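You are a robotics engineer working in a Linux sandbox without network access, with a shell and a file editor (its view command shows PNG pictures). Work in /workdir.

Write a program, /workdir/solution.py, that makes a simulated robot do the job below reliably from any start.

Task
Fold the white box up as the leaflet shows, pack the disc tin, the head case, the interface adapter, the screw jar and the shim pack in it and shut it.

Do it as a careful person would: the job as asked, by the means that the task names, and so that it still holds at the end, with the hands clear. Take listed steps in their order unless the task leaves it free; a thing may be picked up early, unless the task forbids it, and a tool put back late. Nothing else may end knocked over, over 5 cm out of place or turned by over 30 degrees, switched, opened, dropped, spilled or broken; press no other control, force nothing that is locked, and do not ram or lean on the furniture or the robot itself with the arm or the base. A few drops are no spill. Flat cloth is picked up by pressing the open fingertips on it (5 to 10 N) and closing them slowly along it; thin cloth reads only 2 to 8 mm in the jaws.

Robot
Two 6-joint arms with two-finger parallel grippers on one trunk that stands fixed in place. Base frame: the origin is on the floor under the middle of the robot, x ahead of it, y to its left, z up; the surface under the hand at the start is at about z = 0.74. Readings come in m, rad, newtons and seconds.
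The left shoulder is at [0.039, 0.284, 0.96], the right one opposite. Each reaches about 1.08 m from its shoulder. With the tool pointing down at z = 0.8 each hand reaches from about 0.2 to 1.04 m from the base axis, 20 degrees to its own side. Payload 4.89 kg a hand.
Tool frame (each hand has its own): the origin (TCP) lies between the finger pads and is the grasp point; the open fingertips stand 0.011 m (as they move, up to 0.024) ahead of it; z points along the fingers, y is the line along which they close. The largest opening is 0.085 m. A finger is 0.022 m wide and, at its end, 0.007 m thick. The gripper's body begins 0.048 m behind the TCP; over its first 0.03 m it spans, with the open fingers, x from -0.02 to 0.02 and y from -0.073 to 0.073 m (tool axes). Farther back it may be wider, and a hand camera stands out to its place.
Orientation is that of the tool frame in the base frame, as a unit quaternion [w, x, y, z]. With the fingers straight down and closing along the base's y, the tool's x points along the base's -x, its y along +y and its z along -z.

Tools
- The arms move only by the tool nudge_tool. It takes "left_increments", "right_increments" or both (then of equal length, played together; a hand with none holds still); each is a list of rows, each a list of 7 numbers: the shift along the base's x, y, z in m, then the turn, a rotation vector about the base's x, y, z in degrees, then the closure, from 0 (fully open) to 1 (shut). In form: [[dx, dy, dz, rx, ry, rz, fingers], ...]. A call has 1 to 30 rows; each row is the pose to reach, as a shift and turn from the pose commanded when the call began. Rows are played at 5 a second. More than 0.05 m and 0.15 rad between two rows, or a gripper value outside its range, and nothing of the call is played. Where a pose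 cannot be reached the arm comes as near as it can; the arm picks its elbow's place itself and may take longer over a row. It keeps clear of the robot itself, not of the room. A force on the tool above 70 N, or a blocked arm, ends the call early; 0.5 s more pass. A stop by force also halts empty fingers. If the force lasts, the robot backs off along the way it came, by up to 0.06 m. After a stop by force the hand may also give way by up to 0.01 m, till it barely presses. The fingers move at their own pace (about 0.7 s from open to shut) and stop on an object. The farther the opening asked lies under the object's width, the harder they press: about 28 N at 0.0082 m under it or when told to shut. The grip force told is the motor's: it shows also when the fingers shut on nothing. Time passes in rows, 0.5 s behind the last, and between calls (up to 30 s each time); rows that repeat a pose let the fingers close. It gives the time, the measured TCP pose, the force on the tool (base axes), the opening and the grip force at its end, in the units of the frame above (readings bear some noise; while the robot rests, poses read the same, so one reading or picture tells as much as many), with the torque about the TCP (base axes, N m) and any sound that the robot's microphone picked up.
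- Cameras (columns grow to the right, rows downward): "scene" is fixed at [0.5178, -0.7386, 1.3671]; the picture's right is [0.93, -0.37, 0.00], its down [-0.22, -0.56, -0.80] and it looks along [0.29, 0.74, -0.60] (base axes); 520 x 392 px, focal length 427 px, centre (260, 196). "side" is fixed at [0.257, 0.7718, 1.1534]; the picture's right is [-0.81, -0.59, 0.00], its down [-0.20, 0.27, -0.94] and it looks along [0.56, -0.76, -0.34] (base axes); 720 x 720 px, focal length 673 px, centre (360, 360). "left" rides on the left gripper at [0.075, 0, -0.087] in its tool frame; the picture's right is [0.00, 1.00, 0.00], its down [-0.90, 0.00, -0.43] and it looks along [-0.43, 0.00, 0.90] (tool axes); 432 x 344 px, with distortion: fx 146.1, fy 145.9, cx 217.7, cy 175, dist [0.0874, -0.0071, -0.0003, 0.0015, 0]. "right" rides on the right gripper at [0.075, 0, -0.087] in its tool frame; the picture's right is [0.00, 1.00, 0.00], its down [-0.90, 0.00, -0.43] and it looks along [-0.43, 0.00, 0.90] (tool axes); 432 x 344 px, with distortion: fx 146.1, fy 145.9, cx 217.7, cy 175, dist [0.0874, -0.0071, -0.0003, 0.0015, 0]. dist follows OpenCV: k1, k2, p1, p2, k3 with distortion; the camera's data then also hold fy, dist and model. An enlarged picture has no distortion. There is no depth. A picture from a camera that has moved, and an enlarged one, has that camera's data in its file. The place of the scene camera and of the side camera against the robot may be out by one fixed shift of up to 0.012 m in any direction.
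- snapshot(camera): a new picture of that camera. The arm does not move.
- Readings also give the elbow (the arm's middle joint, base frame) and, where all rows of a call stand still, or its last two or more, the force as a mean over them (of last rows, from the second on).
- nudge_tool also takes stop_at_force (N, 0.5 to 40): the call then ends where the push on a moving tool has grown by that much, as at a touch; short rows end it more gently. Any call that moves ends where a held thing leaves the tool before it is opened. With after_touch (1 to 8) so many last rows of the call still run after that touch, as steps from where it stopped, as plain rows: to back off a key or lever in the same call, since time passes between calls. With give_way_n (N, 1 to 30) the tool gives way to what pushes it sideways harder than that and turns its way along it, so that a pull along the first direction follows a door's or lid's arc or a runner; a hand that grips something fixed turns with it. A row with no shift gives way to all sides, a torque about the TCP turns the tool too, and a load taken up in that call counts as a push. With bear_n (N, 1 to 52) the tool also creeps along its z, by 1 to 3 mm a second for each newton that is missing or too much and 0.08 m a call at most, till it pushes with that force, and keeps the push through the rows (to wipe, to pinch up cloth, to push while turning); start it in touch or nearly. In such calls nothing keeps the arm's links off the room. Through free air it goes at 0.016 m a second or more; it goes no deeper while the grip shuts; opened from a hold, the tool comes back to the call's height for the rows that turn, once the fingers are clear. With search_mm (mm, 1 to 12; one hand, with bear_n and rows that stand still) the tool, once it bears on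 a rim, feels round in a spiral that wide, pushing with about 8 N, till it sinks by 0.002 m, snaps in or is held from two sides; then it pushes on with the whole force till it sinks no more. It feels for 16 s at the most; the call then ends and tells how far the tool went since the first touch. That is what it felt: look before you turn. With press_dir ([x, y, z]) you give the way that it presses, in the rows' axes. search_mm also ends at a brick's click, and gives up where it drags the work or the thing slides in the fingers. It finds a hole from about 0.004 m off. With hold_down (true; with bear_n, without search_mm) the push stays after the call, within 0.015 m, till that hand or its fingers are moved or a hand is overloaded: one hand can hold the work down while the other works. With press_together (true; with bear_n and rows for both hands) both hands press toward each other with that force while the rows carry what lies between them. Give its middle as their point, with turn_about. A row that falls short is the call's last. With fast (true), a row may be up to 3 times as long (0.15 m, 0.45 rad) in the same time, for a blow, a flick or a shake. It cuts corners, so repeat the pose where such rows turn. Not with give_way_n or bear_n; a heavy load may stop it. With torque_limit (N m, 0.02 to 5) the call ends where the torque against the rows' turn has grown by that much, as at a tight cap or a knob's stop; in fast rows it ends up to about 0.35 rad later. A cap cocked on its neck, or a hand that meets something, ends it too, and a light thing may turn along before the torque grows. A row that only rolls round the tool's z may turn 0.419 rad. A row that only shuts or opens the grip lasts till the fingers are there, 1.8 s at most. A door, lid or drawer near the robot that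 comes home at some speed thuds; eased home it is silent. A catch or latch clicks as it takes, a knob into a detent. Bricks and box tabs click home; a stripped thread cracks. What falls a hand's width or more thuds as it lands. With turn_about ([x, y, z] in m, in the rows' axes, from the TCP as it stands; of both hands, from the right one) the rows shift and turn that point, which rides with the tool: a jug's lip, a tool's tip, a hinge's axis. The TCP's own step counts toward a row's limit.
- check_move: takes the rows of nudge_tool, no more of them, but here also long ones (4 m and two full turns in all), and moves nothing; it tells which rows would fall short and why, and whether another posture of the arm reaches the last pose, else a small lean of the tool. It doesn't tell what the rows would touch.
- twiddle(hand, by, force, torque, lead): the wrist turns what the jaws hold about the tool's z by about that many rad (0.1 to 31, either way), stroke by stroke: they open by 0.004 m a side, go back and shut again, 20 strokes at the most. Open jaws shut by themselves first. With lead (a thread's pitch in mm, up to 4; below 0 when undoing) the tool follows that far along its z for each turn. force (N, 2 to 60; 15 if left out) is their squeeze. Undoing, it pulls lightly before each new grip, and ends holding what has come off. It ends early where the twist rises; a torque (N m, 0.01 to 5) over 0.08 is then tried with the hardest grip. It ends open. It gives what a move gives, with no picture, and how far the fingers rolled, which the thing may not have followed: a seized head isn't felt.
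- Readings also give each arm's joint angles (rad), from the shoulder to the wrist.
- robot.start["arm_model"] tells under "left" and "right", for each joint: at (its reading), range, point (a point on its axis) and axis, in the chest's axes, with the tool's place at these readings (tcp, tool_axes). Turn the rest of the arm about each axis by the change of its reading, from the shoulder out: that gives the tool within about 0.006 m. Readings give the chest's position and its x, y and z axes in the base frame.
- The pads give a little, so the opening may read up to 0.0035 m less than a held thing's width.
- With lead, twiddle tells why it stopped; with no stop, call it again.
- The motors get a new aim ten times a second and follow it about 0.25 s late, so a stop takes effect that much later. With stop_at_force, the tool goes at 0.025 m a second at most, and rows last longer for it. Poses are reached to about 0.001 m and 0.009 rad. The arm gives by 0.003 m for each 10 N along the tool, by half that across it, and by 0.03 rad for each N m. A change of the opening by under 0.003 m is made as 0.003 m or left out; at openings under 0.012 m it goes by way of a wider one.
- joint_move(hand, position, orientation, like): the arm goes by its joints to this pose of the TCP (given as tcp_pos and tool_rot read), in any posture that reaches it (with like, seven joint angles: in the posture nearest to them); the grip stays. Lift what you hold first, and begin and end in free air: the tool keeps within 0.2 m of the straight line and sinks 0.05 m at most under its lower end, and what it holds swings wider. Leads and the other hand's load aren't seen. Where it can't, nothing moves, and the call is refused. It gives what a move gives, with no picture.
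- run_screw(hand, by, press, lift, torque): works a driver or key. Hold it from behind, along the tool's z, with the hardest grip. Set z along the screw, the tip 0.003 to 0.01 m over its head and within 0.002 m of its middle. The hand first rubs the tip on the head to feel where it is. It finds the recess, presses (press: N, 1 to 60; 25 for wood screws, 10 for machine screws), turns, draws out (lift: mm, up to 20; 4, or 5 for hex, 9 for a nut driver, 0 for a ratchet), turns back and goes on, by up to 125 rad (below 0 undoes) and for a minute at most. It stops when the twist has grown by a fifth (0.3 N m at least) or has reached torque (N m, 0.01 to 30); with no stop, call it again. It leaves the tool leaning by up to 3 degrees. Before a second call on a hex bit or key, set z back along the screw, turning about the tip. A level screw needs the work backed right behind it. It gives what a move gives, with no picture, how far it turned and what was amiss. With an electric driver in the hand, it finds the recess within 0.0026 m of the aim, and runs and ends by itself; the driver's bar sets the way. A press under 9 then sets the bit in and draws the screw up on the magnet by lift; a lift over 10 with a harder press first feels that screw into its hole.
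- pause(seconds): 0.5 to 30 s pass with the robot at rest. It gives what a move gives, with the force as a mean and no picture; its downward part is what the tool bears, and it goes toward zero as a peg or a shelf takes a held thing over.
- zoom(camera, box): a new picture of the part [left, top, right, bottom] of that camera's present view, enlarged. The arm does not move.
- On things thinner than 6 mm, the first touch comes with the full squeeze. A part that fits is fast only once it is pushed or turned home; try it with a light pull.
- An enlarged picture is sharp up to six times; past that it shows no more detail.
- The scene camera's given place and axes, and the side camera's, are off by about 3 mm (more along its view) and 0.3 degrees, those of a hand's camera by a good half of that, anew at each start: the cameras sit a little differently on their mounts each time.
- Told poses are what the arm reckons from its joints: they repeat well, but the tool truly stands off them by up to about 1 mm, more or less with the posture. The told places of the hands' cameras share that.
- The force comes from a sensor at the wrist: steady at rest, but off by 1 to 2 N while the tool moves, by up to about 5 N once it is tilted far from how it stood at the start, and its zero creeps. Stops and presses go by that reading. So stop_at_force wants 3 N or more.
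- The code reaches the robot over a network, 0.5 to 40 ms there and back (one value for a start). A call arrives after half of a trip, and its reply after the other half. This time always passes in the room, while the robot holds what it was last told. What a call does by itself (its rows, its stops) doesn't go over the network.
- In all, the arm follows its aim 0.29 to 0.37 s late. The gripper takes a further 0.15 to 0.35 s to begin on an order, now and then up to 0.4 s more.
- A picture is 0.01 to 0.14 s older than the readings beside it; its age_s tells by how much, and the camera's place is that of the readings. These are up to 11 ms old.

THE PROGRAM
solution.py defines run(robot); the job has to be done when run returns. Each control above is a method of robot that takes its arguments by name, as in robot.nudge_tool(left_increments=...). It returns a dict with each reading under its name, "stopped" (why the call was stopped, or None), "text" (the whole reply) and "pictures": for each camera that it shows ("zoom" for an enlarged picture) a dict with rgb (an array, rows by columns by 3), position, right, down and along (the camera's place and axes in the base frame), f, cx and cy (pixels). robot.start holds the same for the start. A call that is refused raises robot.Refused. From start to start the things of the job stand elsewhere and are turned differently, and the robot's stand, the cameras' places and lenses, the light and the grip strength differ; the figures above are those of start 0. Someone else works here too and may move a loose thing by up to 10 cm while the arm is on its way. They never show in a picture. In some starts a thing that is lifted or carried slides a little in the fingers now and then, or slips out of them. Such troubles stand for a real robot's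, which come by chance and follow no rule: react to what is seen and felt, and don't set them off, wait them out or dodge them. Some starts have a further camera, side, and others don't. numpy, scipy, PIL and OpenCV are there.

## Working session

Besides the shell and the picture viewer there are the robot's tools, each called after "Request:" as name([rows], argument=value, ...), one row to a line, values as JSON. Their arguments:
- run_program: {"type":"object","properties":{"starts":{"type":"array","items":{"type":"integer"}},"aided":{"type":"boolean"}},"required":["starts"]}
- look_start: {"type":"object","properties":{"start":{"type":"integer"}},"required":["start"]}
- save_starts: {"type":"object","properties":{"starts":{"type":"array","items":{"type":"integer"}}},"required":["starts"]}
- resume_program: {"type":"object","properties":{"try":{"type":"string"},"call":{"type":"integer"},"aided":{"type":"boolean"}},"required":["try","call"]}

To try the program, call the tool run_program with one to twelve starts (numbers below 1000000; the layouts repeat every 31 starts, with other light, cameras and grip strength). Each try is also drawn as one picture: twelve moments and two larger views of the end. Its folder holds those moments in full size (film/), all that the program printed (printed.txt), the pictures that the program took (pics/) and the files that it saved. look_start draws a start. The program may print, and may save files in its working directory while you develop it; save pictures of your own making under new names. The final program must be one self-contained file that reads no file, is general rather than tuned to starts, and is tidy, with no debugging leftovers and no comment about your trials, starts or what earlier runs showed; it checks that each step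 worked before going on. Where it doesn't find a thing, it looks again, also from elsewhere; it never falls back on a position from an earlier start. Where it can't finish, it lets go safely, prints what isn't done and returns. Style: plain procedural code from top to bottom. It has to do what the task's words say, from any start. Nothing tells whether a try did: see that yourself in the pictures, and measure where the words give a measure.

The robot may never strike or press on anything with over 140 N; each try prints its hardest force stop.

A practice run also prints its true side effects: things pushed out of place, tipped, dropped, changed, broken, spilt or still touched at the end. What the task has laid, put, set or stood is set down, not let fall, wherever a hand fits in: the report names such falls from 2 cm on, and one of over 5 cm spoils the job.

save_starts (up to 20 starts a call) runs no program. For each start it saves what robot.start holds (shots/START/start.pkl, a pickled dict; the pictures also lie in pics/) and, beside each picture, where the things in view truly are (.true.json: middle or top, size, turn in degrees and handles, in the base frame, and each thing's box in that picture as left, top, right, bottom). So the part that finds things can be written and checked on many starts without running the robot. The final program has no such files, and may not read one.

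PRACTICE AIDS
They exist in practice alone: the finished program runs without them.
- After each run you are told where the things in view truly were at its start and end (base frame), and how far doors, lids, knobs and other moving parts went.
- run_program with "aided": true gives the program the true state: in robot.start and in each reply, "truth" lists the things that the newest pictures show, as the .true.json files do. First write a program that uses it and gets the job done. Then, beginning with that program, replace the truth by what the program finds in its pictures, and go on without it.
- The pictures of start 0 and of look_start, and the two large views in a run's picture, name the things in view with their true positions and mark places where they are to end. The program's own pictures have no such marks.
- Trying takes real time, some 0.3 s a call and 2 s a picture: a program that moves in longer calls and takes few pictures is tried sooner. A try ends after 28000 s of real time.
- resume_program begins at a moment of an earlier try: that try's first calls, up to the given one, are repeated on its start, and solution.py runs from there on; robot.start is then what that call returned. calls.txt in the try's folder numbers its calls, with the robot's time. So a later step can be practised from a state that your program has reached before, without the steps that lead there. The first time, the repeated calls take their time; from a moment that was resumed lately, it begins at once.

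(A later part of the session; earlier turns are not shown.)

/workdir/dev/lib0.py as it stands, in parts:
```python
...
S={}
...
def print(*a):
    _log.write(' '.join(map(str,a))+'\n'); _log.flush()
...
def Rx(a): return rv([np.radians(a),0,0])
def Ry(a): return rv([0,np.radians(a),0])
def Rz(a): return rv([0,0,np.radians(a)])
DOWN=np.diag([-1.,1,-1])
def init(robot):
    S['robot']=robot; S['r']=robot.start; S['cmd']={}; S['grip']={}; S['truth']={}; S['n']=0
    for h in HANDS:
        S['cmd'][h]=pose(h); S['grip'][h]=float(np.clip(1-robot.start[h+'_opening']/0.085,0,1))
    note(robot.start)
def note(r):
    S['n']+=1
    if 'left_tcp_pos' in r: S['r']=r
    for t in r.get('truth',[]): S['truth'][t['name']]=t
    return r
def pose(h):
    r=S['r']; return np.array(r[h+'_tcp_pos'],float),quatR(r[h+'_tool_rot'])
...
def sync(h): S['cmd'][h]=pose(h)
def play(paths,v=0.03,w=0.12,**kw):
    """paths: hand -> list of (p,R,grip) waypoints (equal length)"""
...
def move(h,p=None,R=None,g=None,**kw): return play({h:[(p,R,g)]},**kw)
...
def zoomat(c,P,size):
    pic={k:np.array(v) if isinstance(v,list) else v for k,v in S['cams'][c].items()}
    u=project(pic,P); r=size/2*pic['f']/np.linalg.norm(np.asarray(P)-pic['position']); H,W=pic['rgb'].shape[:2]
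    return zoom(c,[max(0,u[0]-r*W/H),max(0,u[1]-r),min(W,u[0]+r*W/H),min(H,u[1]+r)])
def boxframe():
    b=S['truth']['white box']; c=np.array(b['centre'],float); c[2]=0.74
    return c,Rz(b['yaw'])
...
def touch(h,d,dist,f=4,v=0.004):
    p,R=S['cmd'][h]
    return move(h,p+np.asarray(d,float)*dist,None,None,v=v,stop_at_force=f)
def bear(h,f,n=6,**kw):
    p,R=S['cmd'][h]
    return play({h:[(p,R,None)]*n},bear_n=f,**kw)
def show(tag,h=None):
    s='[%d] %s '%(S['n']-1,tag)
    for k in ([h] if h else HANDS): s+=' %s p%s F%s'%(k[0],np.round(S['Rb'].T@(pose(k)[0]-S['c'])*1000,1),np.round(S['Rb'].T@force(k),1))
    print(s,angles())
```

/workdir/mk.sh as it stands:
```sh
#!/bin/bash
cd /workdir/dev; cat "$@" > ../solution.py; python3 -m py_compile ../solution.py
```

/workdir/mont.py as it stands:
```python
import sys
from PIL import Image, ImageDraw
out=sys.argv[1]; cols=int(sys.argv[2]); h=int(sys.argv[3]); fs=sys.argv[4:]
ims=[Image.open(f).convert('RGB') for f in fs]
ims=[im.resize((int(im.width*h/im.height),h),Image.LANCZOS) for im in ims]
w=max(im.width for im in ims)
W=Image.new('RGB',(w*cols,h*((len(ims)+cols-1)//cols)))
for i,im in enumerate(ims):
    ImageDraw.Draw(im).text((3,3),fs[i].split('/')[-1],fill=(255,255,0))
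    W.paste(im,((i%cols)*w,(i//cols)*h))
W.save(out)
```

Request:
run_program(starts=[1], aided=true)

```text
start 1: the program ran to its end; ended at 44 s after 23 calls; force stops 0; side effects: kit box is still touched; picture: runs/007_start1/film.png
truly, at the start (base frame, m): white box middle [0.762, -0.059, 0.741], turned -4.0 degrees; disc tin middle [0.851, 0.344, 0.748], turned -104.0 degrees; white box inside top [0.762, -0.057, 0.743], turned -4.0 degrees; head case middle [0.949, 0.269, 0.749], turned 97.0 degrees; interface adapter middle [0.648, -0.348, 0.748], turned -95.0 degrees; screw jar middle [0.916, -0.324, 0.75], turned 75.0 degrees; shim pack middle [0.614, -0.242, 0.748], turned 46.0 degrees; white box inner wall middle [0.752, -0.214, 0.741], turned to 0.0 degrees (shut 90.0, open 0.0); white box wall top middle [0.754, -0.187, 0.741], turned to -0.0 degrees (shut 90.0, open 0.0); white box front wall middle [0.755, -0.16, 0.741], turned to -0.0 degrees (shut 90.0, open 0.0); white box left front ear middle [0.645, -0.154, 0.741], turned to -0.0 degrees (shut 90.0, open 0.0); white box right front ear middle [0.866, -0.169, 0.741], turned to -0.0 degrees (shut 90.0, open 0.0); white box left lid wing middle [0.676, 0.146, 0.741], turned to 0.0 degrees (shut 90.0, open 0.0); white box left back ear middle [0.659, 0.048, 0.741], turned to 0.0 degrees (shut 90.0, open 0.0); white box left side middle [0.652, -0.052, 0.741], turned to 0.0 degrees (shut 90.0, open 0.0); white box lid middle [0.775, 0.137, 0.741], turned to 0.0 degrees (shut 90.0, open 0.0)
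truly, at the end (base frame, m): white box middle [0.763, -0.059, 0.741], turned -4.0 degrees; disc tin middle [0.851, 0.344, 0.748], turned -104.0 degrees; white box inside top [0.763, -0.058, 0.743], turned -4.0 degrees; head case middle [0.949, 0.269, 0.749], turned 97.0 degrees; interface adapter middle [0.648, -0.348, 0.748], turned -95.0 degrees; screw jar middle [0.916, -0.324, 0.75], turned 75.0 degrees; shim pack middle [0.614, -0.242, 0.748], turned 46.0 degrees; white box left side middle [0.652, -0.052, 0.742], turned to 0.9 degrees (shut 90.0, open 0.0); white box back wall middle [0.77, 0.041, 0.741], turned to 0.1 degrees (shut 90.0, open 0.0); white box right back ear middle [0.88, 0.033, 0.742], turned to 0.1 degrees (shut 90.0, open 0.0); white box right side middle [0.873, -0.067, 0.742], turned to 0.1 degrees (shut 90.0, open 0.0); white box left front ear middle [0.646, -0.154, 0.742], turned to -0.0 degrees (shut 90.0, open 0.0); white box left back ear middle [0.659, 0.048, 0.742], turned to 0.0 degrees (shut 90.0, open 0.0); white box lid middle [0.776, 0.136, 0.742], turned to -0.1 degrees (shut 90.0, open 0.0); white box right lid wing middle [0.876, 0.133, 0.742], turned to 0.0 degrees (shut 90.0, open 0.0); white box front wall middle [0.756, -0.16, 0.742], turned to -0.0 degrees (shut 90.0, open 0.0)
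truly, parts that move: white box inner wall turns from 90 (shut) to 0 (open) degrees: 0 at the start, 0 to 0 on the way, 0 at the end; white box wall top turns from 90 (shut) to 0 (open) degrees: -0 at the start, -0 to -0 on the way, -0 at the end; white box front wall turns from 90 (shut) to 0 (open) degrees: -0 at the start, -0 to -0 on the way, -0 at the end; white box left front ear turns from 90 (shut) to 0 (open) degrees: -0 at the start, -0 to -0 on the way, -0 at the end; white box right front ear turns from 90 (shut) to 0 (open) degrees: -0 at the start, -0 to -0 on the way, -0 at the end; white box left lid wing turns from 90 (shut) to 0 (open) degrees: 0 at the start, 0 to 0 on the way, 0 at the end; white box left back ear turns from 90 (shut) to 0 (open) degrees: 0 at the start, 0 to 0.1 on the way, 0 at the end; white box left side turns from 90 (shut) to 0 (open) degrees: 0 at the start, 0 to 0.9 on the way, 0.9 at the end
```

```bash
cd /workdir; d=$(ls -d runs/* | tail -1); cat $d/log.txt | cut -c1-200;  python3 mont.py m.png 2 500 $d/pics/*zoom.png
```

```text
[3] hold  l p[39.8 54.7 29.1] F[-6.4  0.4 20.2] r p[-152.5  -24.8   30.6] F[ 0.1 -0.5  0.7] ([0.762, -0.059, 0.741], -4.0, 0) 
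[5] arc 10  r p[-144.7  -25.3   33.7] F[ 0.1 -0.4 -0.3] ([0.762, -0.059, 0.741], -4.0, 0) 
[6] arc 20  r p[-142.2  -25.5   41.9] F[0.  0.  0.1] ([0.762, -0.059, 0.741], -4.0, 0) 
[7] arc 30  r p[-139.4  -25.4   49.6] F[-0.1 -0.3  0.8] ([0.762, -0.059, 0.741], -4.0, 0) 
[8] arc 45  r p[-131.3  -25.3   59.8] F[-0.2  0.2 -0.3] ([0.762, -0.059, 0.741], -4.0, 0) 
[10] push -120  r p[-120.4  -25.3   57.1] F[-0.5 -0.3  0.7] ([0.762, -0.059, 0.741], -4.0, 0) 
[11] back  r p[-140.4  -25.4   57.2] F[ 0.  -0.3  0.5] ([0.762, -0.059, 0.741], -4.0, 0) 
[12] push -108  r p[-108.7  -24.8   57.2] F[-0.2 -0.6  0.4] ([0.762, -0.059, 0.741], -4.0, 0) 
[13] back  r p[-140.2  -25.1   57.2] F[0.1 0.1 0.3] ([0.762, -0.059, 0.741], -4.0, 0) 
[14] push -99  r p[-99.5 -25.5  57.6] F[0.2 0.2 0. ] ([0.762, -0.059, 0.741], -4.0, 0) 
[15] back  r p[-139.5  -25.1   56.8] F[ 0.3 -0.1  0.2] ([0.763, -0.059, 0.741], -4.0, 0) 
[16] push -90  r p[-89.4 -24.5  57.1] F[0.2 0.3 0.4] ([0.763, -0.059, 0.741], -4.0, 0) 
[17] back  r p[-140.2  -24.7   57.5] F[0.8 0.4 0.1] ([0.763, -0.059, 0.741], -4.0, 0) 
[18] push -80  r p[-80.1 -25.2  55.2] F[ 0.1 -0.4  0.1] ([0.763, -0.059, 0.741], -4.0, 0) 
[19] back  r p[-139.9  -25.2   55.4] F[ 0.7 -0.1  0.4] ([0.763, -0.059, 0.741], -4.0, 0) 
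[20] push -68  r p[-67.5 -25.3  49.7] F[-0.4  0.6  0.3] ([0.763, -0.059, 0.741], -4.0, 0) 
[21] back  r p[-140.   -24.9   50.3] F[1.  0.1 0.2] ([0.763, -0.059, 0.741], -4.0, 0) 
[22] later  l p[40.5 54.5 29. ] F[-4.  -0.2 19.8] r p[-140.   -24.9   50.1] F[ 1.  -0.   0.4] ([0.763, -0.059, 0.741], -4.0, 0) 
```

```bash
cd /workdir/dev; cat > e5.py <<'E'
def run(robot):
    init(robot); S['cams']=robot.start['pictures']
    c,Rb=boxframe(); S['c'],S['Rb']=c,Rb
    B=lambda x,y,z: c+Rb@np.array([x,y,z])/1000
    var={762:0,743:1}[round(c[0]*1000)]
    RL=Rb@Rx(-25)@Rz(-90)@DOWN; RR=Rb@DOWN
    play({'left':[(B(40,55,120),RL,1),(B(40,55,33),RL,1)],'right':[(B(-152,-25,140),RR,1),(B(-152,-25,30),RR,1)]},v=0.045)
    bear('left',20,n=4,hold_down=True,press_dir=[0,0,-1]); show('hold')
    z0=24.6; x0=-145.7; Y=-25
    move('right',B(-149,Y,z0),v=0.003);sync('right')
    def arc(a,inter):
        t=np.radians(a)
        return B(x0+48.5*(1-np.cos(t))-1.5*np.sin(t)+inter,Y,z0+48.5*np.sin(t)),None,None
    if var==0:
        bear('right',4,n=3,press_dir=list(Rb[:,0]),hold_down=True); show('edge','right')
        x0=(Rb.T@(pose('right')[0]-c))[0]*1000
        for aa in ((0,3,6,10,15),(20,25,30,35,40)):
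            play({'right':[arc(a,0) for a in aa]},v=0.005,bear_n=4,press_dir=list(Rb[:,0]),hold_down=True); show('arc %d'%aa[-1],'right')
    else:
        touch('right',Rb[:,0],0.015,f=3,v=0.001); show('edge','right')
        x0=(Rb.T@(pose('right')[0]-c))[0]*1000
        for aa in ((0,0,3,6,10,15),(20,25,30,35,40)):
            play({'right':[arc(a,1.5) for a in aa]},v=0.005); show('arc %d'%aa[-1],'right')
    zoomat('side',B(-100,0,30),0.25)
    for x,z in ((-120,32),(-108,32),(-99,32),(-90,32),(-80,30),(-68,25)):
        move('right',B(x,Y,z0+z),v=0.008); show('push %d'%x,'right')
        move('right',B(-140,Y,z0+z),v=0.03); show('back','right')
    note(robot.pause(seconds=5)); show('later')
    zoomat('side',B(-100,0,30),0.25)
E
/workdir/mk.sh lib0.py e5.py
```

```text
(no output)
```

Request:
run_program(starts=[1,22], aided=true)

```text
start 1: the program ran to its end; ended at 34 s after 21 calls; force stops 0; side effects: kit box is still touched; picture: runs/008_start1/film.png
truly, at the start (base frame, m): white box middle [0.762, -0.059, 0.741], turned -4.0 degrees; disc tin middle [0.851, 0.344, 0.748], turned -104.0 degrees; white box inside top [0.762, -0.057, 0.743], turned -4.0 degrees; head case middle [0.949, 0.269, 0.749], turned 97.0 degrees; interface adapter middle [0.648, -0.348, 0.748], turned -95.0 degrees; screw jar middle [0.916, -0.324, 0.75], turned 75.0 degrees; shim pack middle [0.614, -0.242, 0.748], turned 46.0 degrees; white box inner wall middle [0.752, -0.214, 0.741], turned to 0.0 degrees (shut 90.0, open 0.0); white box wall top middle [0.754, -0.187, 0.741], turned to -0.0 degrees (shut 90.0, open 0.0); white box front wall middle [0.755, -0.16, 0.741], turned to -0.0 degrees (shut 90.0, open 0.0); white box left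 front ear middle [0.645, -0.154, 0.741], turned to -0.0 degrees (shut 90.0, open 0.0); white box right front ear middle [0.866, -0.169, 0.741], turned to -0.0 degrees (shut 90.0, open 0.0); white box left lid wing middle [0.676, 0.146, 0.741], turned to 0.0 degrees (shut 90.0, open 0.0); white box left back ear middle [0.659, 0.048, 0.741], turned to 0.0 degrees (shut 90.0, open 0.0); white box left side middle [0.652, -0.052, 0.741], turned to 0.0 degrees (shut 90.0, open 0.0); white box lid middle [0.775, 0.137, 0.741], turned to 0.0 degrees (shut 90.0, open 0.0)
truly, at the end (base frame, m): white box middle [0.763, -0.059, 0.741], turned -4.0 degrees; disc tin middle [0.851, 0.344, 0.748], turned -104.0 degrees; white box inside top [0.763, -0.058, 0.743], turned -4.0 degrees; head case middle [0.949, 0.269, 0.749], turned 97.0 degrees; interface adapter middle [0.648, -0.348, 0.748], turned -95.0 degrees; screw jar middle [0.916, -0.324, 0.75], turned 75.0 degrees; shim pack middle [0.614, -0.242, 0.748], turned 46.0 degrees; white box left side middle [0.652, -0.052, 0.742], turned to 0.4 degrees (shut 90.0, open 0.0); white box back wall middle [0.769, 0.041, 0.741], turned to 0.1 degrees (shut 90.0, open 0.0); white box right back ear middle [0.88, 0.033, 0.742], turned to 0.1 degrees (shut 90.0, open 0.0); white box right side middle [0.873, -0.067, 0.742], turned to 0.1 degrees (shut 90.0, open 0.0); white box left front ear middle [0.646, -0.154, 0.742], turned to -0.0 degrees (shut 90.0, open 0.0); white box left back ear middle [0.659, 0.048, 0.742], turned to 0.1 degrees (shut 90.0, open 0.0); white box lid middle [0.776, 0.136, 0.742], turned to -0.1 degrees (shut 90.0, open 0.0); white box right lid wing middle [0.876, 0.133, 0.741], turned to 0.0 degrees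 (shut 90.0, open 0.0); white box front wall middle [0.756, -0.16, 0.742], turned to -0.0 degrees (shut 90.0, open 0.0)
truly, parts that move: white box inner wall turns from 90 (shut) to 0 (open) degrees: 0 at the start, 0 to 0 on the way, 0 at the end; white box wall top turns from 90 (shut) to 0 (open) degrees: -0 at the start, -0 to -0 on the way, -0 at the end; white box front wall turns from 90 (shut) to 0 (open) degrees: -0 at the start, -0 to -0 on the way, -0 at the end; white box left front ear turns from 90 (shut) to 0 (open) degrees: -0 at the start, -0 to -0 on the way, -0 at the end; white box right front ear turns from 90 (shut) to 0 (open) degrees: -0 at the start, -0 to -0 on the way, -0 at the end; white box left lid wing turns from 90 (shut) to 0 (open) degrees: 0 at the start, 0 to 0 on the way, 0 at the end; white box left back ear turns from 90 (shut) to 0 (open) degrees: 0 at the start, 0 to 0.1 on the way, 0.1 at the end; white box left side turns from 90 (shut) to 0 (open) degrees: 0 at the start, 0 to 0.4 on the way, 0.4 at the end

start 22: the program ran to its end; ended at 36 s after 21 calls; force stops 0; side effects: kit box is still touched; picture: runs/008_start22/film.png
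truly, at the start (base frame, m): white box middle [0.743, -0.041, 0.741], turned 3.0 degrees; disc tin middle [0.711, 0.343, 0.748], turned 29.0 degrees; white box inside top [0.743, -0.039, 0.743], turned 3.0 degrees; head case middle [0.926, 0.204, 0.749], turned 161.0 degrees; interface adapter middle [0.689, -0.318, 0.748], turned -31.0 degrees; screw jar middle [0.634, -0.255, 0.75], turned -111.0 degrees; shim pack middle [0.851, -0.356, 0.748], turned -35.0 degrees; white box left lid wing middle [0.631, 0.152, 0.741], turned to 0.0 degrees (shut 90.0, open 0.0); white box left back ear middle [0.626, 0.052, 0.741], turned to 0.0 degrees (shut 90.0, open 0.0); white box lid middle [0.731, 0.155, 0.741], turned to 0.0 degrees (shut 90.0, open 0.0); white box lid flap middle [0.726, 0.246, 0.741], turned to 0.0 degrees (shut 90.0, open 0.0); white box inner wall middle [0.752, -0.196, 0.741], turned to 0.0 degrees (shut 90.0, open 0.0); white box back wall middle [0.737, 0.059, 0.741], turned to -0.0 degrees (shut 90.0, open 0.0); white box wall top middle [0.75, -0.169, 0.741], turned to -0.0 degrees (shut 90.0, open 0.0); white box left front ear middle [0.638, -0.15, 0.741], turned to -0.0 degrees (shut 90.0, open 0.0); white box left side middle [0.632, -0.048, 0.741], turned to 0.0 degrees (shut 90.0, open 0.0)
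truly, at the end (base frame, m): white box middle [0.743, -0.041, 0.741], turned 3.0 degrees; disc tin middle [0.711, 0.343, 0.748], turned 29.0 degrees; white box inside top [0.743, -0.04, 0.743], turned 3.0 degrees; head case middle [0.926, 0.204, 0.749], turned 161.0 degrees; interface adapter middle [0.689, -0.318, 0.748], turned -31.0 degrees; screw jar middle [0.634, -0.255, 0.75], turned -111.0 degrees; shim pack middle [0.851, -0.356, 0.748], turned -35.0 degrees; white box left side middle [0.633, -0.048, 0.742], turned to 0.6 degrees (shut 90.0, open 0.0); white box back wall middle [0.737, 0.059, 0.741], turned to 0.1 degrees (shut 90.0, open 0.0); white box right back ear middle [0.848, 0.065, 0.742], turned to 0.1 degrees (shut 90.0, open 0.0); white box right side middle [0.854, -0.035, 0.742], turned to 0.1 degrees (shut 90.0, open 0.0); white box left front ear middle [0.639, -0.15, 0.742], turned to -0.0 degrees (shut 90.0, open 0.0); white box left back ear middle [0.627, 0.052, 0.742], turned to 0.1 degrees (shut 90.0, open 0.0); white box lid middle [0.732, 0.155, 0.742], turned to -0.1 degrees (shut 90.0, open 0.0); white box right lid wing middle [0.831, 0.164, 0.741], turned to 0.0 degrees (shut 90.0, open 0.0); white box front wall middle [0.749, -0.142, 0.742], turned to -0.0 degrees (shut 90.0, open 0.0)
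truly, parts that move: white box left lid wing turns from 90 (shut) to 0 (open) degrees: 0 at the start, 0 to 0 on the way, 0 at the end; white box left back ear turns from 90 (shut) to 0 (open) degrees: 0 at the start, 0 to 0.1 on the way, 0.1 at the end; white box lid turns from 90 (shut) to 0 (open) degrees: 0 at the start, -0.1 to 0 on the way, -0.1 at the end; white box lid flap turns from 90 (shut) to 0 (open) degrees: 0 at the start, 0 to 0 on the way, 0 at the end; white box inner wall turns from 90 (shut) to 0 (open) degrees: 0 at the start, 0 to 0 on the way, 0 at the end; white box back wall turns from 90 (shut) to 0 (open) degrees: -0 at the start, -0 to 0.1 on the way, 0.1 at the end; white box wall top turns from 90 (shut) to 0 (open) degrees: -0 at the start, -0 to -0 on the way, -0 at the end; white box left front ear turns from 90 (shut) to 0 (open) degrees: -0 at the start, -0 to -0 on the way, -0 at the end
```

```bash
cd /workdir; for d in $(ls -d runs/* | tail -2); do cat $d/log.txt | cut -c1-200; done;  python3 mont.py m.png 2 500 $d/pics/*zoom.png
```

```text
[2] hold  l p[40.1 54.6 29.1] F[-6.2  0.7 18.4] r p[-152.6  -24.4   30.5] F[ 0.3 -0.3  0.8] ([0.762, -0.059, 0.741], -4.0, 0) 
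[4] edge  r p[-146.2  -24.8   25. ] F[0.3 0.2 0.6] ([0.762, -0.059, 0.741], -4.0, 0) 
[5] arc 15  r p[-142.5  -25.2   37.8] F[0.5 0.3 0.2] ([0.763, -0.059, 0.741], -4.0, 0) 
[6] arc 40  r p[-129.7  -24.8   55.1] F[-1.1  0.7 -0.2] ([0.763, -0.059, 0.741], -4.0, 0) 
[8] push -120  r p[-119.2  -25.3   57. ] F[-0.1 -0.6  0. ] ([0.763, -0.059, 0.741], -4.0, 0) 
[9] back  r p[-140.4  -24.9   56.6] F[-0.2  0.1 -0.4] ([0.763, -0.059, 0.741], -4.0, 0) 
[10] push -108  r p[-107.7  -25.    56.6] F[0.2 0.5 0. ] ([0.763, -0.059, 0.741], -4.0, 0) 
[11] back  r p[-139.7  -25.7   57.2] F[ 0.3 -0.1  0.6] ([0.763, -0.059, 0.741], -4.0, 0) 
[12] push -99  r p[-98.4 -24.8  56.9] F[-0.2 -0.   0.3] ([0.763, -0.059, 0.741], -4.0, 0) 
[13] back  r p[-139.8  -25.    56.8] F[ 0.  -0.1 -0.5] ([0.763, -0.059, 0.741], -4.0, 0) 
[14] push -90  r p[-89.4 -25.6  56.6] F[ 0.1 -0.1  0.5] ([0.763, -0.059, 0.741], -4.0, 0) 
[15] back  r p[-139.   -25.8   55.9] F[0.3 0.1 0. ] ([0.763, -0.059, 0.741], -4.0, 0) 
[16] push -80  r p[-79.2 -25.3  54.7] F[0.2 0.  0.4] ([0.763, -0.059, 0.741], -4.0, 0) 
[17] back  r p[-139.2  -25.3   54.5] F[ 0.2 -0.3 -0.5] ([0.763, -0.059, 0.741], -4.0, 0) 
[18] push -68  r p[-67.  -25.5  49.7] F[0.1 0.5 0.4] ([0.763, -0.059, 0.741], -4.0, 0) 
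[19] back  r p[-139.8  -25.5   49.7] F[ 1.  -0.2  0.1] ([0.763, -0.059, 0.741], -4.0, 0) 
[20] later  l p[40.6 54.7 29.1] F[-4.5 -0.3 19.6] r p[-139.6  -25.6   49.6] F[ 0.9 -0.   0.1] ([0.763, -0.059, 0.741], -4.0, 0) 
[2] hold  l p[39.9 54.7 28.8] F[-5.   1.8 20. ] r p[-152.9  -24.6   30.9] F[0.6 0.4 0. ] ([0.743, -0.041, 0.741], 3.0, 0) 
[4] edge  r p[-145.8  -24.8   25.6] F[0.1 0.3 0.2] ([0.743, -0.041, 0.741], 3.0, 0) 
[5] arc 15  r p[-142.5  -25.2   36.3] F[-0.2  0.1  0.2] ([0.743, -0.041, 0.741], 3.0, 0) 
[6] arc 40  r p[-133.4  -25.6   54.6] F[0.  0.2 0.3] ([0.743, -0.041, 0.741], 3.0, 0) 
[8] push -120  r p[-119.7  -25.3   55.9] F[-0.1  0.2  0.1] ([0.743, -0.041, 0.741], 3.0, 0) 
[9] back  r p[-140.   -25.7   56.1] F[0.2 0.3 0.1] ([0.743, -0.041, 0.741], 3.0, 0) 
[10] push -108  r p[-107.5  -24.8   56.5] F[-0.4  0.1  0.4] ([0.743, -0.041, 0.741], 3.0, 0) 
[11] back  r p[-139.9  -25.1   56. ] F[0.4 0.6 0.3] ([0.743, -0.041, 0.741], 3.0, 0) 
[12] push -99  r p[-98.6 -25.8  55.9] F[0.2 0.6 0. ] ([0.743, -0.041, 0.741], 3.0, 0) 
[13] back  r p[-139.6  -25.2   55.6] F[0.  0.2 0.4] ([0.743, -0.041, 0.741], 3.0, 0) 
[14] push -90  r p[-89.7 -24.9  55.9] F[0.  0.3 0.5] ([0.743, -0.041, 0.741], 3.0, 0) 
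[15] back  r p[-139.8  -25.4   55.6] F[0.5 0.3 0.5] ([0.743, -0.041, 0.741], 3.0, 0) 
[16] push -80  r p[-80.1 -25.1  54.3] F[-0.2  0.1  0.1] ([0.743, -0.041, 0.741], 3.0, 0) 
[17] back  r p[-139.3  -25.5   54.1] F[ 0.4  0.3 -0.2] ([0.743, -0.041, 0.741], 3.0, 0) 
[18] push -68  r p[-67.5 -25.4  49.1] F[0.2 0.4 0.1] ([0.743, -0.041, 0.741], 3.0, 0) 
[19] back  r p[-140.   -25.5   49.1] F[0.  0.2 0. ] ([0.743, -0.041, 0.741], 3.0, 0) 
[20] later  l p[40.4 54.7 28.8] F[-3.4 -0.6 19.7] r p[-139.9  -25.4   49.3] F[ 0.   0.2 -0.1] ([0.743, -0.041, 0.741], 3.0, 0) 
```

```bash
cd /workdir/dev; cat > e6.py <<'E'
def run(robot):
    init(robot); S['cams']=robot.start['pictures']
    c,Rb=boxframe(); S['c'],S['Rb']=c,Rb
    B=lambda x,y,z: c+Rb@np.array([x,y,z])/1000
    loc=lambda h: Rb.T@(pose(h)[0]-c)*1000
    var={762:0,743:1}[round(c[0]*1000)]
    RL=Rb@Rx(-25)@Rz(-90)@DOWN
    Y=-35
    if var==0:
        RR=Rb@DOWN; off=np.array([-11,0,24]); g=1
    else:
        RR=Rb@Ry(-10)@Rz(90)@DOWN; g=0
        off=-Rb.T@RR@np.array([0,42.5,11])
    print(off)
    play({'left':[(B(40,55,120),RL,1),(B(40,55,33),RL,1)],'right':[(B(*(off+[-141,Y,120])),RR,g),(B(*(off+[-141,Y,6])),RR,g)]},v=0.045)
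    bear('left',20,n=4,hold_down=True,press_dir=[0,0,-1]); show('hold')
    touch('right',[0,0,-1],0.012,f=3); show('table','right')
    touch('right',Rb[:,0],0.015,f=4,v=0.001); show('edge','right')
    x0,_,z0=loc('right')
    def arc(a,inter):
        t=np.radians(a)
        return B(x0+48.5*(1-np.cos(t))-1.5*np.sin(t)+inter,Y,z0+48.5*np.sin(t)),None,None
    for aa in ((0,0),(3,6),(10,15),(20,25),(30,35,40)):
        play({'right':[arc(a,1.5+var) for a in aa]},v=0.005); show('arc %d'%aa[-1],'right')
    zoomat('side',B(-100,0,30),0.25)
    if S['truth']['white box left side']['now']<10: return
    for x,z in ((-110,30),(-97,30),(-88,30),(-79,30),(-69,28),(-57,23)):
        move('right',B(x0+135+x,Y,z0+z),v=0.008); show('push %d'%x,'right')
        move('right',B(x0+8,Y,z0+z),v=0.03); show('back','right')
    note(robot.pause(seconds=5)); show('later')
    zoomat('side',B(-100,0,30),0.25)
E
/workdir/mk.sh lib0.py e6.py
```

```text
(no output)
```

Request:
run_program(starts=[1,22], aided=true)

```text
start 1: the program ran to its end; ended at 14 s after 10 calls; force stops 0; side effects: kit box is still touched; picture: runs/009_start1/film.png
truly, at the start (base frame, m): white box middle [0.762, -0.059, 0.741], turned -4.0 degrees; disc tin middle [0.851, 0.344, 0.748], turned -104.0 degrees; white box inside top [0.762, -0.057, 0.743], turned -4.0 degrees; head case middle [0.949, 0.269, 0.749], turned 97.0 degrees; interface adapter middle [0.648, -0.348, 0.748], turned -95.0 degrees; screw jar middle [0.916, -0.324, 0.75], turned 75.0 degrees; shim pack middle [0.614, -0.242, 0.748], turned 46.0 degrees; white box inner wall middle [0.752, -0.214, 0.741], turned to 0.0 degrees (shut 90.0, open 0.0); white box wall top middle [0.754, -0.187, 0.741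], turned to -0.0 degrees (shut 90.0, open 0.0); white box front wall middle [0.755, -0.16, 0.741], turned to -0.0 degrees (shut 90.0, open 0.0); white box left front ear middle [0.645, -0.154, 0.741], turned to -0.0 degrees (shut 90.0, open 0.0); white box right front ear middle [0.866, -0.169, 0.741], turned to -0.0 degrees (shut 90.0, open 0.0); white box left lid wing middle [0.676, 0.146, 0.741], turned to 0.0 degrees (shut 90.0, open 0.0); white box left back ear middle [0.659, 0.048, 0.741], turned to 0.0 degrees (shut 90.0, open 0.0); white box left side middle [0.652, -0.052, 0.741], turned to 0.0 degrees (shut 90.0, open 0.0); white box lid middle [0.775, 0.137, 0.741], turned to 0.0 degrees (shut 90.0, open 0.0)
truly, at the end (base frame, m): white box middle [0.762, -0.059, 0.741], turned -4.0 degrees; disc tin middle [0.851, 0.344, 0.748], turned -104.0 degrees; white box inside top [0.762, -0.058, 0.743], turned -4.0 degrees; head case middle [0.949, 0.269, 0.749], turned 97.0 degrees; interface adapter middle [0.648, -0.348, 0.748], turned -95.0 degrees; screw jar middle [0.916, -0.324, 0.75], turned 75.0 degrees; shim pack middle [0.614, -0.242, 0.748], turned 46.0 degrees; white box back wall middle [0.769, 0.041, 0.741], turned to 0.1 degrees (shut 90.0, open 0.0); white box left side middle [0.652, -0.052, 0.742], turned to 0.0 degrees (shut 90.0, open 0.0); white box right back ear middle [0.879, 0.033, 0.741], turned to 0.1 degrees (shut 90.0, open 0.0); white box left front ear middle [0.645, -0.154, 0.742], turned to -0.0 degrees (shut 90.0, open 0.0); white box right side middle [0.873, -0.067, 0.741], turned to 0.1 degrees (shut 90.0, open 0.0); white box left back ear middle [0.659, 0.048, 0.741], turned to 0.1 degrees (shut 90.0, open 0.0);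 white box lid middle [0.776, 0.137, 0.742], turned to -0.1 degrees (shut 90.0, open 0.0); white box right lid wing middle [0.876, 0.133, 0.742], turned to 0.0 degrees (shut 90.0, open 0.0); white box front wall middle [0.756, -0.16, 0.742], turned to -0.0 degrees (shut 90.0, open 0.0)
truly, parts that move: white box inner wall turns from 90 (shut) to 0 (open) degrees: 0 at the start, 0 to 0 on the way, 0 at the end; white box wall top turns from 90 (shut) to 0 (open) degrees: -0 at the start, -0 to -0 on the way, -0 at the end; white box front wall turns from 90 (shut) to 0 (open) degrees: -0 at the start, -0 to -0 on the way, -0 at the end; white box left front ear turns from 90 (shut) to 0 (open) degrees: -0 at the start, -0 to -0 on the way, -0 at the end; white box right front ear turns from 90 (shut) to 0 (open) degrees: -0 at the start, -0 to -0 on the way, -0 at the end; white box left lid wing turns from 90 (shut) to 0 (open) degrees: 0 at the start, 0 to 0 on the way, 0 at the end; white box left back ear turns from 90 (shut) to 0 (open) degrees: 0 at the start, 0 to 0.1 on the way, 0.1 at the end; white box left side turns from 90 (shut) to 0 (open) degrees: 0 at the start, 0 to 0 on the way, 0 at the end

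start 22: the program ran to its end; ended at 16 s after 10 calls; force stops 0; side effects: kit box is still touched; picture: runs/009_start22/film.png
truly, at the start (base frame, m): white box middle [0.743, -0.041, 0.741], turned 3.0 degrees; disc tin middle [0.711, 0.343, 0.748], turned 29.0 degrees; white box inside top [0.743, -0.039, 0.743], turned 3.0 degrees; head case middle [0.926, 0.204, 0.749], turned 161.0 degrees; interface adapter middle [0.689, -0.318, 0.748], turned -31.0 degrees; screw jar middle [0.634, -0.255, 0.75], turned -111.0 degrees; shim pack middle [0.851, -0.356, 0.748], turned -35.0 degrees; white box left lid wing middle [0.631, 0.152, 0.741], turned to 0.0 degrees (shut 90.0, open 0.0); white box left back ear middle [0.626, 0.052, 0.741], turned to 0.0 degrees (shut 90.0, open 0.0); white box lid middle [0.731, 0.155, 0.741], turned to 0.0 degrees (shut 90.0, open 0.0); white box lid flap middle [0.726, 0.246, 0.741], turned to 0.0 degrees (shut 90.0, open 0.0); white box inner wall middle [0.752, -0.196, 0.741], turned to 0.0 degrees (shut 90.0, open 0.0); white box back wall middle [0.737, 0.059, 0.741], turned to -0.0 degrees (shut 90.0, open 0.0); white box wall top middle [0.75, -0.169, 0.741], turned to -0.0 degrees (shut 90.0, open 0.0); white box left front ear middle [0.638, -0.15, 0.741], turned to -0.0 degrees (shut 90.0, open 0.0); white box left side middle [0.632, -0.048, 0.741], turned to 0.0 degrees (shut 90.0, open 0.0)
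truly, at the end (base frame, m): white box middle [0.743, -0.041, 0.741], turned 3.0 degrees; disc tin middle [0.711, 0.343, 0.748], turned 29.0 degrees; white box inside top [0.743, -0.04, 0.743], turned 3.0 degrees; head case middle [0.926, 0.204, 0.749], turned 161.0 degrees; interface adapter middle [0.689, -0.318, 0.748], turned -31.0 degrees; screw jar middle [0.634, -0.255, 0.75], turned -111.0 degrees; shim pack middle [0.851, -0.356, 0.748], turned -35.0 degrees; white box left side middle [0.632, -0.048, 0.742], turned to 0.0 degrees (shut 90.0, open 0.0); white box back wall middle [0.737, 0.059, 0.741], turned to 0.1 degrees (shut 90.0, open 0.0); white box left front ear middle [0.639, -0.15, 0.742], turned to -0.0 degrees (shut 90.0, open 0.0); white box right back ear middle [0.847, 0.065, 0.741], turned to 0.1 degrees (shut 90.0, open 0.0); white box right side middle [0.853, -0.035, 0.741], turned to 0.1 degrees (shut 90.0, open 0.0); white box front wall middle [0.749, -0.142, 0.742], turned to -0.0 degrees (shut 90.0, open 0.0); white box wall top middle [0.75, -0.169, 0.742], turned to -0.0 degrees (shut 90.0, open 0.0); white box left back ear middle [0.627, 0.052, 0.741], turned to 0.1 degrees (shut 90.0, open 0.0); white box lid middle [0.731, 0.155, 0.742], turned to -0.1 degrees (shut 90.0, open 0.0)
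truly, parts that move: white box left lid wing turns from 90 (shut) to 0 (open) degrees: 0 at the start, 0 to 0 on the way, 0 at the end; white box left back ear turns from 90 (shut) to 0 (open) degrees: 0 at the start, 0 to 0.1 on the way, 0.1 at the end; white box lid turns from 90 (shut) to 0 (open) degrees: 0 at the start, -0.1 to 0 on the way, -0.1 at the end; white box lid flap turns from 90 (shut) to 0 (open) degrees: 0 at the start, 0 to 0 on the way, 0 at the end; white box inner wall turns from 90 (shut) to 0 (open) degrees: 0 at the start, 0 to 0 on the way, 0 at the end; white box back wall turns from 90 (shut) to 0 (open) degrees: -0 at the start, -0 to 0.1 on the way, 0.1 at the end; white box wall top turns from 90 (shut) to 0 (open) degrees: -0 at the start, -0 to -0 on the way, -0 at the end; white box left front ear turns from 90 (shut) to 0 (open) degrees: -0 at the start, -0 to -0 on the way, -0 at the end
```

```bash
cd /workdir; for d in $(ls -d runs/* | tail -2); do cat $d/log.txt | cut -c1-200; done;  python3 mont.py m.png 4 450 $(for d in $(ls -d runs/* | tail -2); do ls $d/pics/*zoom.png; done)
```

```text
[-11   0  24]
[2] hold  l p[40.3 54.7 29.1] F[-6.   0.7 18. ] r p[-152.8  -34.6   30.2] F[ 0.5 -0.6  0.2] ([0.762, -0.059, 0.741], -4.0, 0) 
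[3] table  r p[-152.9  -34.9   23.9] F[ 0.4 -0.1  0.5] ([0.762, -0.059, 0.741], -4.0, 0) 
[4] edge  r p[-152.4  -35.1   24. ] F[ 0.3 -0.3  0.7] ([0.762, -0.059, 0.741], -4.0, 0) 
[5] arc 0  r p[-150.7  -35.5   23.9] F[-1.3  0.6  2.7] ([0.762, -0.059, 0.741], -4.0, 0) 
[6] arc 6  r p[-150.4  -35.2   27.5] F[ 0.1 -0.2 -0.7] ([0.762, -0.059, 0.741], -4.0, 0) 
[7] arc 15  r p[-149.3  -34.6   35.8] F[ 0.1 -0.3 -0.1] ([0.762, -0.059, 0.741], -4.0, 0) 
[8] arc 25  r p[-146.2  -34.6   43.4] F[-0.2 -0.1  0.2] ([0.762, -0.059, 0.741], -4.0, 0) 
[9] arc 40  r p[-139.4  -34.8   54.2] F[ 0.   0.  -0.1] ([0.762, -0.059, 0.741], -4.0, 0) 
[39.94419955 -0.         18.21293283]
[2] hold  l p[40.  54.9 28.8] F[-5.   1.9 19.4] r p[-101.6  -35.    24.8] F[0.2 0.1 0. ] ([0.743, -0.041, 0.741], 3.0, 0) 
[3] table  r p[-101.5  -34.6   19. ] F[-0.3  0.   0.8] ([0.743, -0.041, 0.741], 3.0, 0) 
[4] edge  r p[-98.8 -34.8  19.1] F[-0.2 -0.4  0.5] ([0.743, -0.041, 0.741], 3.0, 0) 
[5] arc 0  r p[-96.1 -35.1  19. ] F[ 0.8 -0.1  1.5] ([0.743, -0.041, 0.741], 3.0, 0) 
[6] arc 6  r p[-95.8 -35.1  22.6] F[-0.6 -0.5  0.2] ([0.743, -0.041, 0.741], 3.0, 0) 
[7] arc 15  r p[-95.  -35.2  30.2] F[-0.6  0.  -0.1] ([0.743, -0.041, 0.741], 3.0, 0) 
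[8] arc 25  r p[-92.2 -35.2  38.4] F[-0.3  0.2  0.2] ([0.743, -0.041, 0.741], 3.0, 0) 
[9] arc 40  r p[-85.6 -35.1  49.2] F[-0.5  0.1  0.8] ([0.743, -0.041, 0.741], 3.0, 0) 
```

```bash
cd /workdir/dev; cat > e7.py <<'E'
def run(robot):
    init(robot); S['cams']=robot.start['pictures']
    c,Rb=boxframe(); S['c'],S['Rb']=c,Rb
    B=lambda x,y,z: c+Rb@np.array([x,y,z])/1000
    loc=lambda h: Rb.T@(pose(h)[0]-c)*1000
    RL=Rb@Rx(-25)@Rz(-90)@DOWN
    Y=-35
    play({'left':[(B(40,55,120),RL,1),(B(40,55,33),RL,1)],'right':[(B(-150,Y,150),Rb@DOWN,1),(B(-150,Y,60),None,1)]},v=0.045)
    bear('left',20,n=4,hold_down=True,press_dir=[0,0,-1]); show('hold')
    for kind,inter,dz in (('x',2.5,0.2),('x',2.5,1.0),('h10',2.5,0.2),('h10',2.5,1.0),('h5',3,0.5),('h18',3,0.3)):
        if kind=='x': RR=Rb@DOWN; off=np.array([-11,0,24]); g=1
        else:
            RR=Rb@Ry(-int(kind[1:]))@Rz(90)@DOWN; g=0; off=-Rb.T@RR@np.array([0,42.5,11])
        xe=-134.7+(Rb.T@(boxframe()[0]-c))[0]*1000
        play({'right':[(B(*(off+[xe-5,Y,25])),RR,g),(B(*(off+[xe-5,Y,5])),RR,g)]},w=0.145)
        sync('right'); touch('right',[0,0,-1],0.012,f=3); z0=loc('right')[2]+dz; x0=xe+off[0]
        print(kind,inter,dz,'table at',round(z0-dz-off[2],1))
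        def arc(a,inter):
            t=np.radians(a)
            return B(x0+48.5*(1-np.cos(t))-1.5*np.sin(t)+inter,Y,z0+48.5*np.sin(t)),None,None
        for aa in ((0,0),(2,5,8,11,15)):
            play({'right':[arc(a,inter) for a in aa]},v=0.003); show('arc %d x0 %.1f'%(aa[-1],x0),'right')
    for aa in ((20,25),(30,35,40)):
        play({'right':[arc(a,inter) for a in aa]},v=0.005); show('arc %d'%aa[-1],'right')
    zoomat('side',B(-100,0,30),0.25)
    if S['truth']['white box left side']['now']<10: return
    for x,z in ((-110,30),(-97,30),(-88,30),(-79,30),(-69,28),(-57,23)):
        move('right',B(x0+135+x,Y,z0+z),v=0.008); show('push %d'%x,'right')
        move('right',B(x0+8,Y,z0+z),v=0.03); show('back','right')
    note(robot.pause(seconds=5)); show('later')
    zoomat('side',B(-100,0,30),0.25)
E
/workdir/mk.sh lib0.py e7.py
```

```text
(no output)
```

Request:
run_program(starts=[1], aided=true)

```text
start 1: the program ran to its end; ended at 42 s after 29 calls; force stops 0; side effects: kit box is still touched; picture: runs/010_start1/film.png
truly, at the start (base frame, m): white box middle [0.762, -0.059, 0.741], turned -4.0 degrees; disc tin middle [0.851, 0.344, 0.748], turned -104.0 degrees; white box inside top [0.762, -0.057, 0.743], turned -4.0 degrees; head case middle [0.949, 0.269, 0.749], turned 97.0 degrees; interface adapter middle [0.648, -0.348, 0.748], turned -95.0 degrees; screw jar middle [0.916, -0.324, 0.75], turned 75.0 degrees; shim pack middle [0.614, -0.242, 0.748], turned 46.0 degrees; white box inner wall middle [0.752, -0.214, 0.741], turned to 0.0 degrees (shut 90.0, open 0.0); white box wall top middle [0.754, -0.187, 0.741], turned to -0.0 degrees (shut 90.0, open 0.0); white box front wall middle [0.755, -0.16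, 0.741], turned to -0.0 degrees (shut 90.0, open 0.0); white box left front ear middle [0.645, -0.154, 0.741], turned to -0.0 degrees (shut 90.0, open 0.0); white box right front ear middle [0.866, -0.169, 0.741], turned to -0.0 degrees (shut 90.0, open 0.0); white box left lid wing middle [0.676, 0.146, 0.741], turned to 0.0 degrees (shut 90.0, open 0.0); white box left back ear middle [0.659, 0.048, 0.741], turned to 0.0 degrees (shut 90.0, open 0.0); white box left side middle [0.652, -0.052, 0.741], turned to 0.0 degrees (shut 90.0, open 0.0); white box lid middle [0.775, 0.137, 0.741], turned to 0.0 degrees (shut 90.0, open 0.0)
truly, at the end (base frame, m): white box middle [0.764, -0.06, 0.741], turned -3.0 degrees; disc tin middle [0.851, 0.344, 0.748], turned -104.0 degrees; white box inside top [0.764, -0.058, 0.743], turned -3.0 degrees; head case middle [0.949, 0.269, 0.749], turned 97.0 degrees; interface adapter middle [0.648, -0.348, 0.748], turned -95.0 degrees; screw jar middle [0.916, -0.324, 0.75], turned 75.0 degrees; shim pack middle [0.614, -0.242, 0.748], turned 46.0 degrees; white box back wall middle [0.77, 0.041, 0.741], turned to 0.1 degrees (shut 90.0, open 0.0); white box left side middle [0.654, -0.054, 0.742], turned to 0.0 degrees (shut 90.0, open 0.0); white box right back ear middle [0.88, 0.034, 0.742], turned to 0.1 degrees (shut 90.0, open 0.0); white box left front ear middle [0.648, -0.156, 0.742], turned to -0.0 degrees (shut 90.0, open 0.0); white box right side middle [0.875, -0.066, 0.742], turned to 0.1 degrees (shut 90.0, open 0.0); white box front wall middle [0.759, -0.161, 0.742], turned to -0.0 degrees (shut 90.0, open 0.0); white box wall top middle [0.757, -0.188, 0.742], turned to -0.0 degrees (shut 90.0, open 0.0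); white box left back ear middle [0.66, 0.046, 0.742], turned to 0.1 degrees (shut 90.0, open 0.0); white box lid middle [0.775, 0.136, 0.742], turned to -0.1 degrees (shut 90.0, open 0.0)
truly, parts that move: white box inner wall turns from 90 (shut) to 0 (open) degrees: 0 at the start, 0 to 0 on the way, 0 at the end; white box wall top turns from 90 (shut) to 0 (open) degrees: -0 at the start, -0 to -0 on the way, -0 at the end; white box front wall turns from 90 (shut) to 0 (open) degrees: -0 at the start, -0 to -0 on the way, -0 at the end; white box left front ear turns from 90 (shut) to 0 (open) degrees: -0 at the start, -0 to -0 on the way, -0 at the end; white box right front ear turns from 90 (shut) to 0 (open) degrees: -0 at the start, -0 to -0 on the way, -0 at the end; white box left lid wing turns from 90 (shut) to 0 (open) degrees: 0 at the start, 0 to 0 on the way, 0 at the end; white box left back ear turns from 90 (shut) to 0 (open) degrees: 0 at the start, 0 to 0.1 on the way, 0.1 at the end; white box left side turns from 90 (shut) to 0 (open) degrees: 0 at the start, 0 to 0.6 on the way, 0 at the end
```

```bash
cd /workdir; for d in $(ls -d runs/* | tail -1); do cat $d/log.txt | cut -c1-200; done;  python3 mont.py m.png 2 450 $d/pics/*zoom.png
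```

```text
[2] hold  l p[40.2 54.5 29.1] F[-6.3  1.1 19.5] r p[-150.6  -34.9   60.5] F[ 0.5 -0.2  0.3] ([0.762, -0.059, 0.741], -4.0, 0) 
x 2.5 0.2 table at -0.1
[5] arc 0 x0 -145.7  r p[-144.8  -34.8   24.1] F[-6.6 -1.4  2. ] ([0.762, -0.059, 0.741], -4.0, 0) 
[6] arc 15 x0 -145.7  r p[-141.7  -34.5   35.9] F[-0.1 -0.1 -0.5] ([0.763, -0.059, 0.741], -4.0, 0) 
x 2.5 1.0 table at 0.0
[9] arc 0 x0 -144.7  r p[-144.1  -35.8   24.3] F[-8.9 -1.8  1.4] ([0.763, -0.059, 0.741], -4.0, 0) 
[10] arc 15 x0 -144.7  r p[-139.5  -35.3   37.6] F[-0.   0.4  0.2] ([0.764, -0.06, 0.741], -3.0, 0) 
h10 2.5 0.2 table at 0.3
[13] arc 0 x0 -92.7  r p[-91.6 -35.2  18.4] F[-3.8 -0.5 -0.3] ([0.764, -0.06, 0.741], -3.0, 0) 
[14] arc 15 x0 -92.7  r p[-89.2 -34.6  31. ] F[ 0.5  0.8 -1. ] ([0.764, -0.06, 0.741], -3.0, 0) 
h10 2.5 1.0 table at 0.6
[17] arc 0 x0 -92.7  r p[-91.5 -35.3  19.7] F[-3.7  0.8 -0.5] ([0.764, -0.06, 0.741], -3.0, 0) 
[18] arc 15 x0 -92.7  r p[-88.9 -35.2  32.2] F[ 0.2  0.3 -0.9] ([0.764, -0.06, 0.741], -3.0, 0) 
h5 3 0.5 table at 0.0
[21] arc 0 x0 -91.3  r p[-90.1 -35.7  14.5] F[-5.8  0.1  0.4] ([0.764, -0.06, 0.741], -3.0, 0) 
[22] arc 15 x0 -91.3  r p[-86.  -35.7  27.6] F[-0.3  0.9 -0.6] ([0.764, -0.06, 0.741], -3.0, 0) 
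h18 3 0.3 table at 1.2
[25] arc 0 x0 -95.6  r p[-93.1 -35.2  26.2] F[-0.5  0.2  2.3] ([0.764, -0.06, 0.741], -3.0, 0) 
[26] arc 15 x0 -95.6  r p[-91.  -35.1  37.4] F[0.3 0.7 0.1] ([0.764, -0.06, 0.741], -3.0, 0) 
[27] arc 25  r p[-88.7 -35.2  45.6] F[ 0.3  1.1 -1.5] ([0.764, -0.06, 0.741], -3.0, 0) 
[28] arc 40  r p[-81.9 -35.7  56.1] F[-0.2  1.1 -0.7] ([0.764, -0.06, 0.741], -3.0, 0) 
```

```bash
cd /workdir
cat > ortho.py <<'E'
import pickle,sys,numpy as np,cv2
sys.path.insert(0,'dev')
def project(pic,P):
    d=np.asarray(P,float)-pic['position']; z=d@pic['along']; x=d@pic['right']/z; y=d@pic['down']/z
    if pic.get('dist') is not None:
        k1,k2,p1,p2,k3=pic['dist']; r2=x*x+y*y; s=1+k1*r2+k2*r2**2+k3*r2**3
        x,y=x*s+2*p1*x*y+p2*(r2+2*x*x),y*s+p1*(r2+2*y*y)+2*p2*x*y
    u=np.stack([pic['f']*x+pic['cx'],pic.get('fy',pic['f'])*y+pic['cy']],-1)
    u[z<=0.01]=-1
    return u
def ortho(pic,x0,x1,y0,y1,res,z=0.74):
    X,Y=np.meshgrid(np.arange(x1,x0,-res),np.arange(y1,y0,-res),indexing='ij')
    u=project(pic,np.stack([X,Y,np.full_like(X,z)],-1)).astype(np.float32)-0.5
    return cv2.remap(pic['rgb'],u[...,0],u[...,1],cv2.INTER_LINEAR)
if __name__=='__main__':
    ims=[]
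    for s in range(31):
        d=pickle.load(open(f'shots/{s}/start.pkl','rb'))
        im=ortho(d['pictures']['scene'],0.4,1.3,-0.6,0.6,0.004).copy()
        for x in np.arange(0.5,1.3,0.1): cv2.line(im,(0,int((1.3-x)/0.004)),(300,int((1.3-x)/0.004)),(255,255,0) if abs(x-0.6)<0.01 else (0,160,160),1) if abs(x-0.6)<0.01 or abs(x-1)<0.01 else None
        cv2.putText(im,str(s),(3,15),0,0.5,(255,0,0),2); ims.append(im[:225,:300])
    ims+= [ims[0]*0]*5
    cv2.imwrite('m.png',np.vstack([np.hstack(ims[i*6:i*6+6]) for i in range(6)])[:,:,::-1])
E
python3 ortho.py
```

```text
(no output)
```

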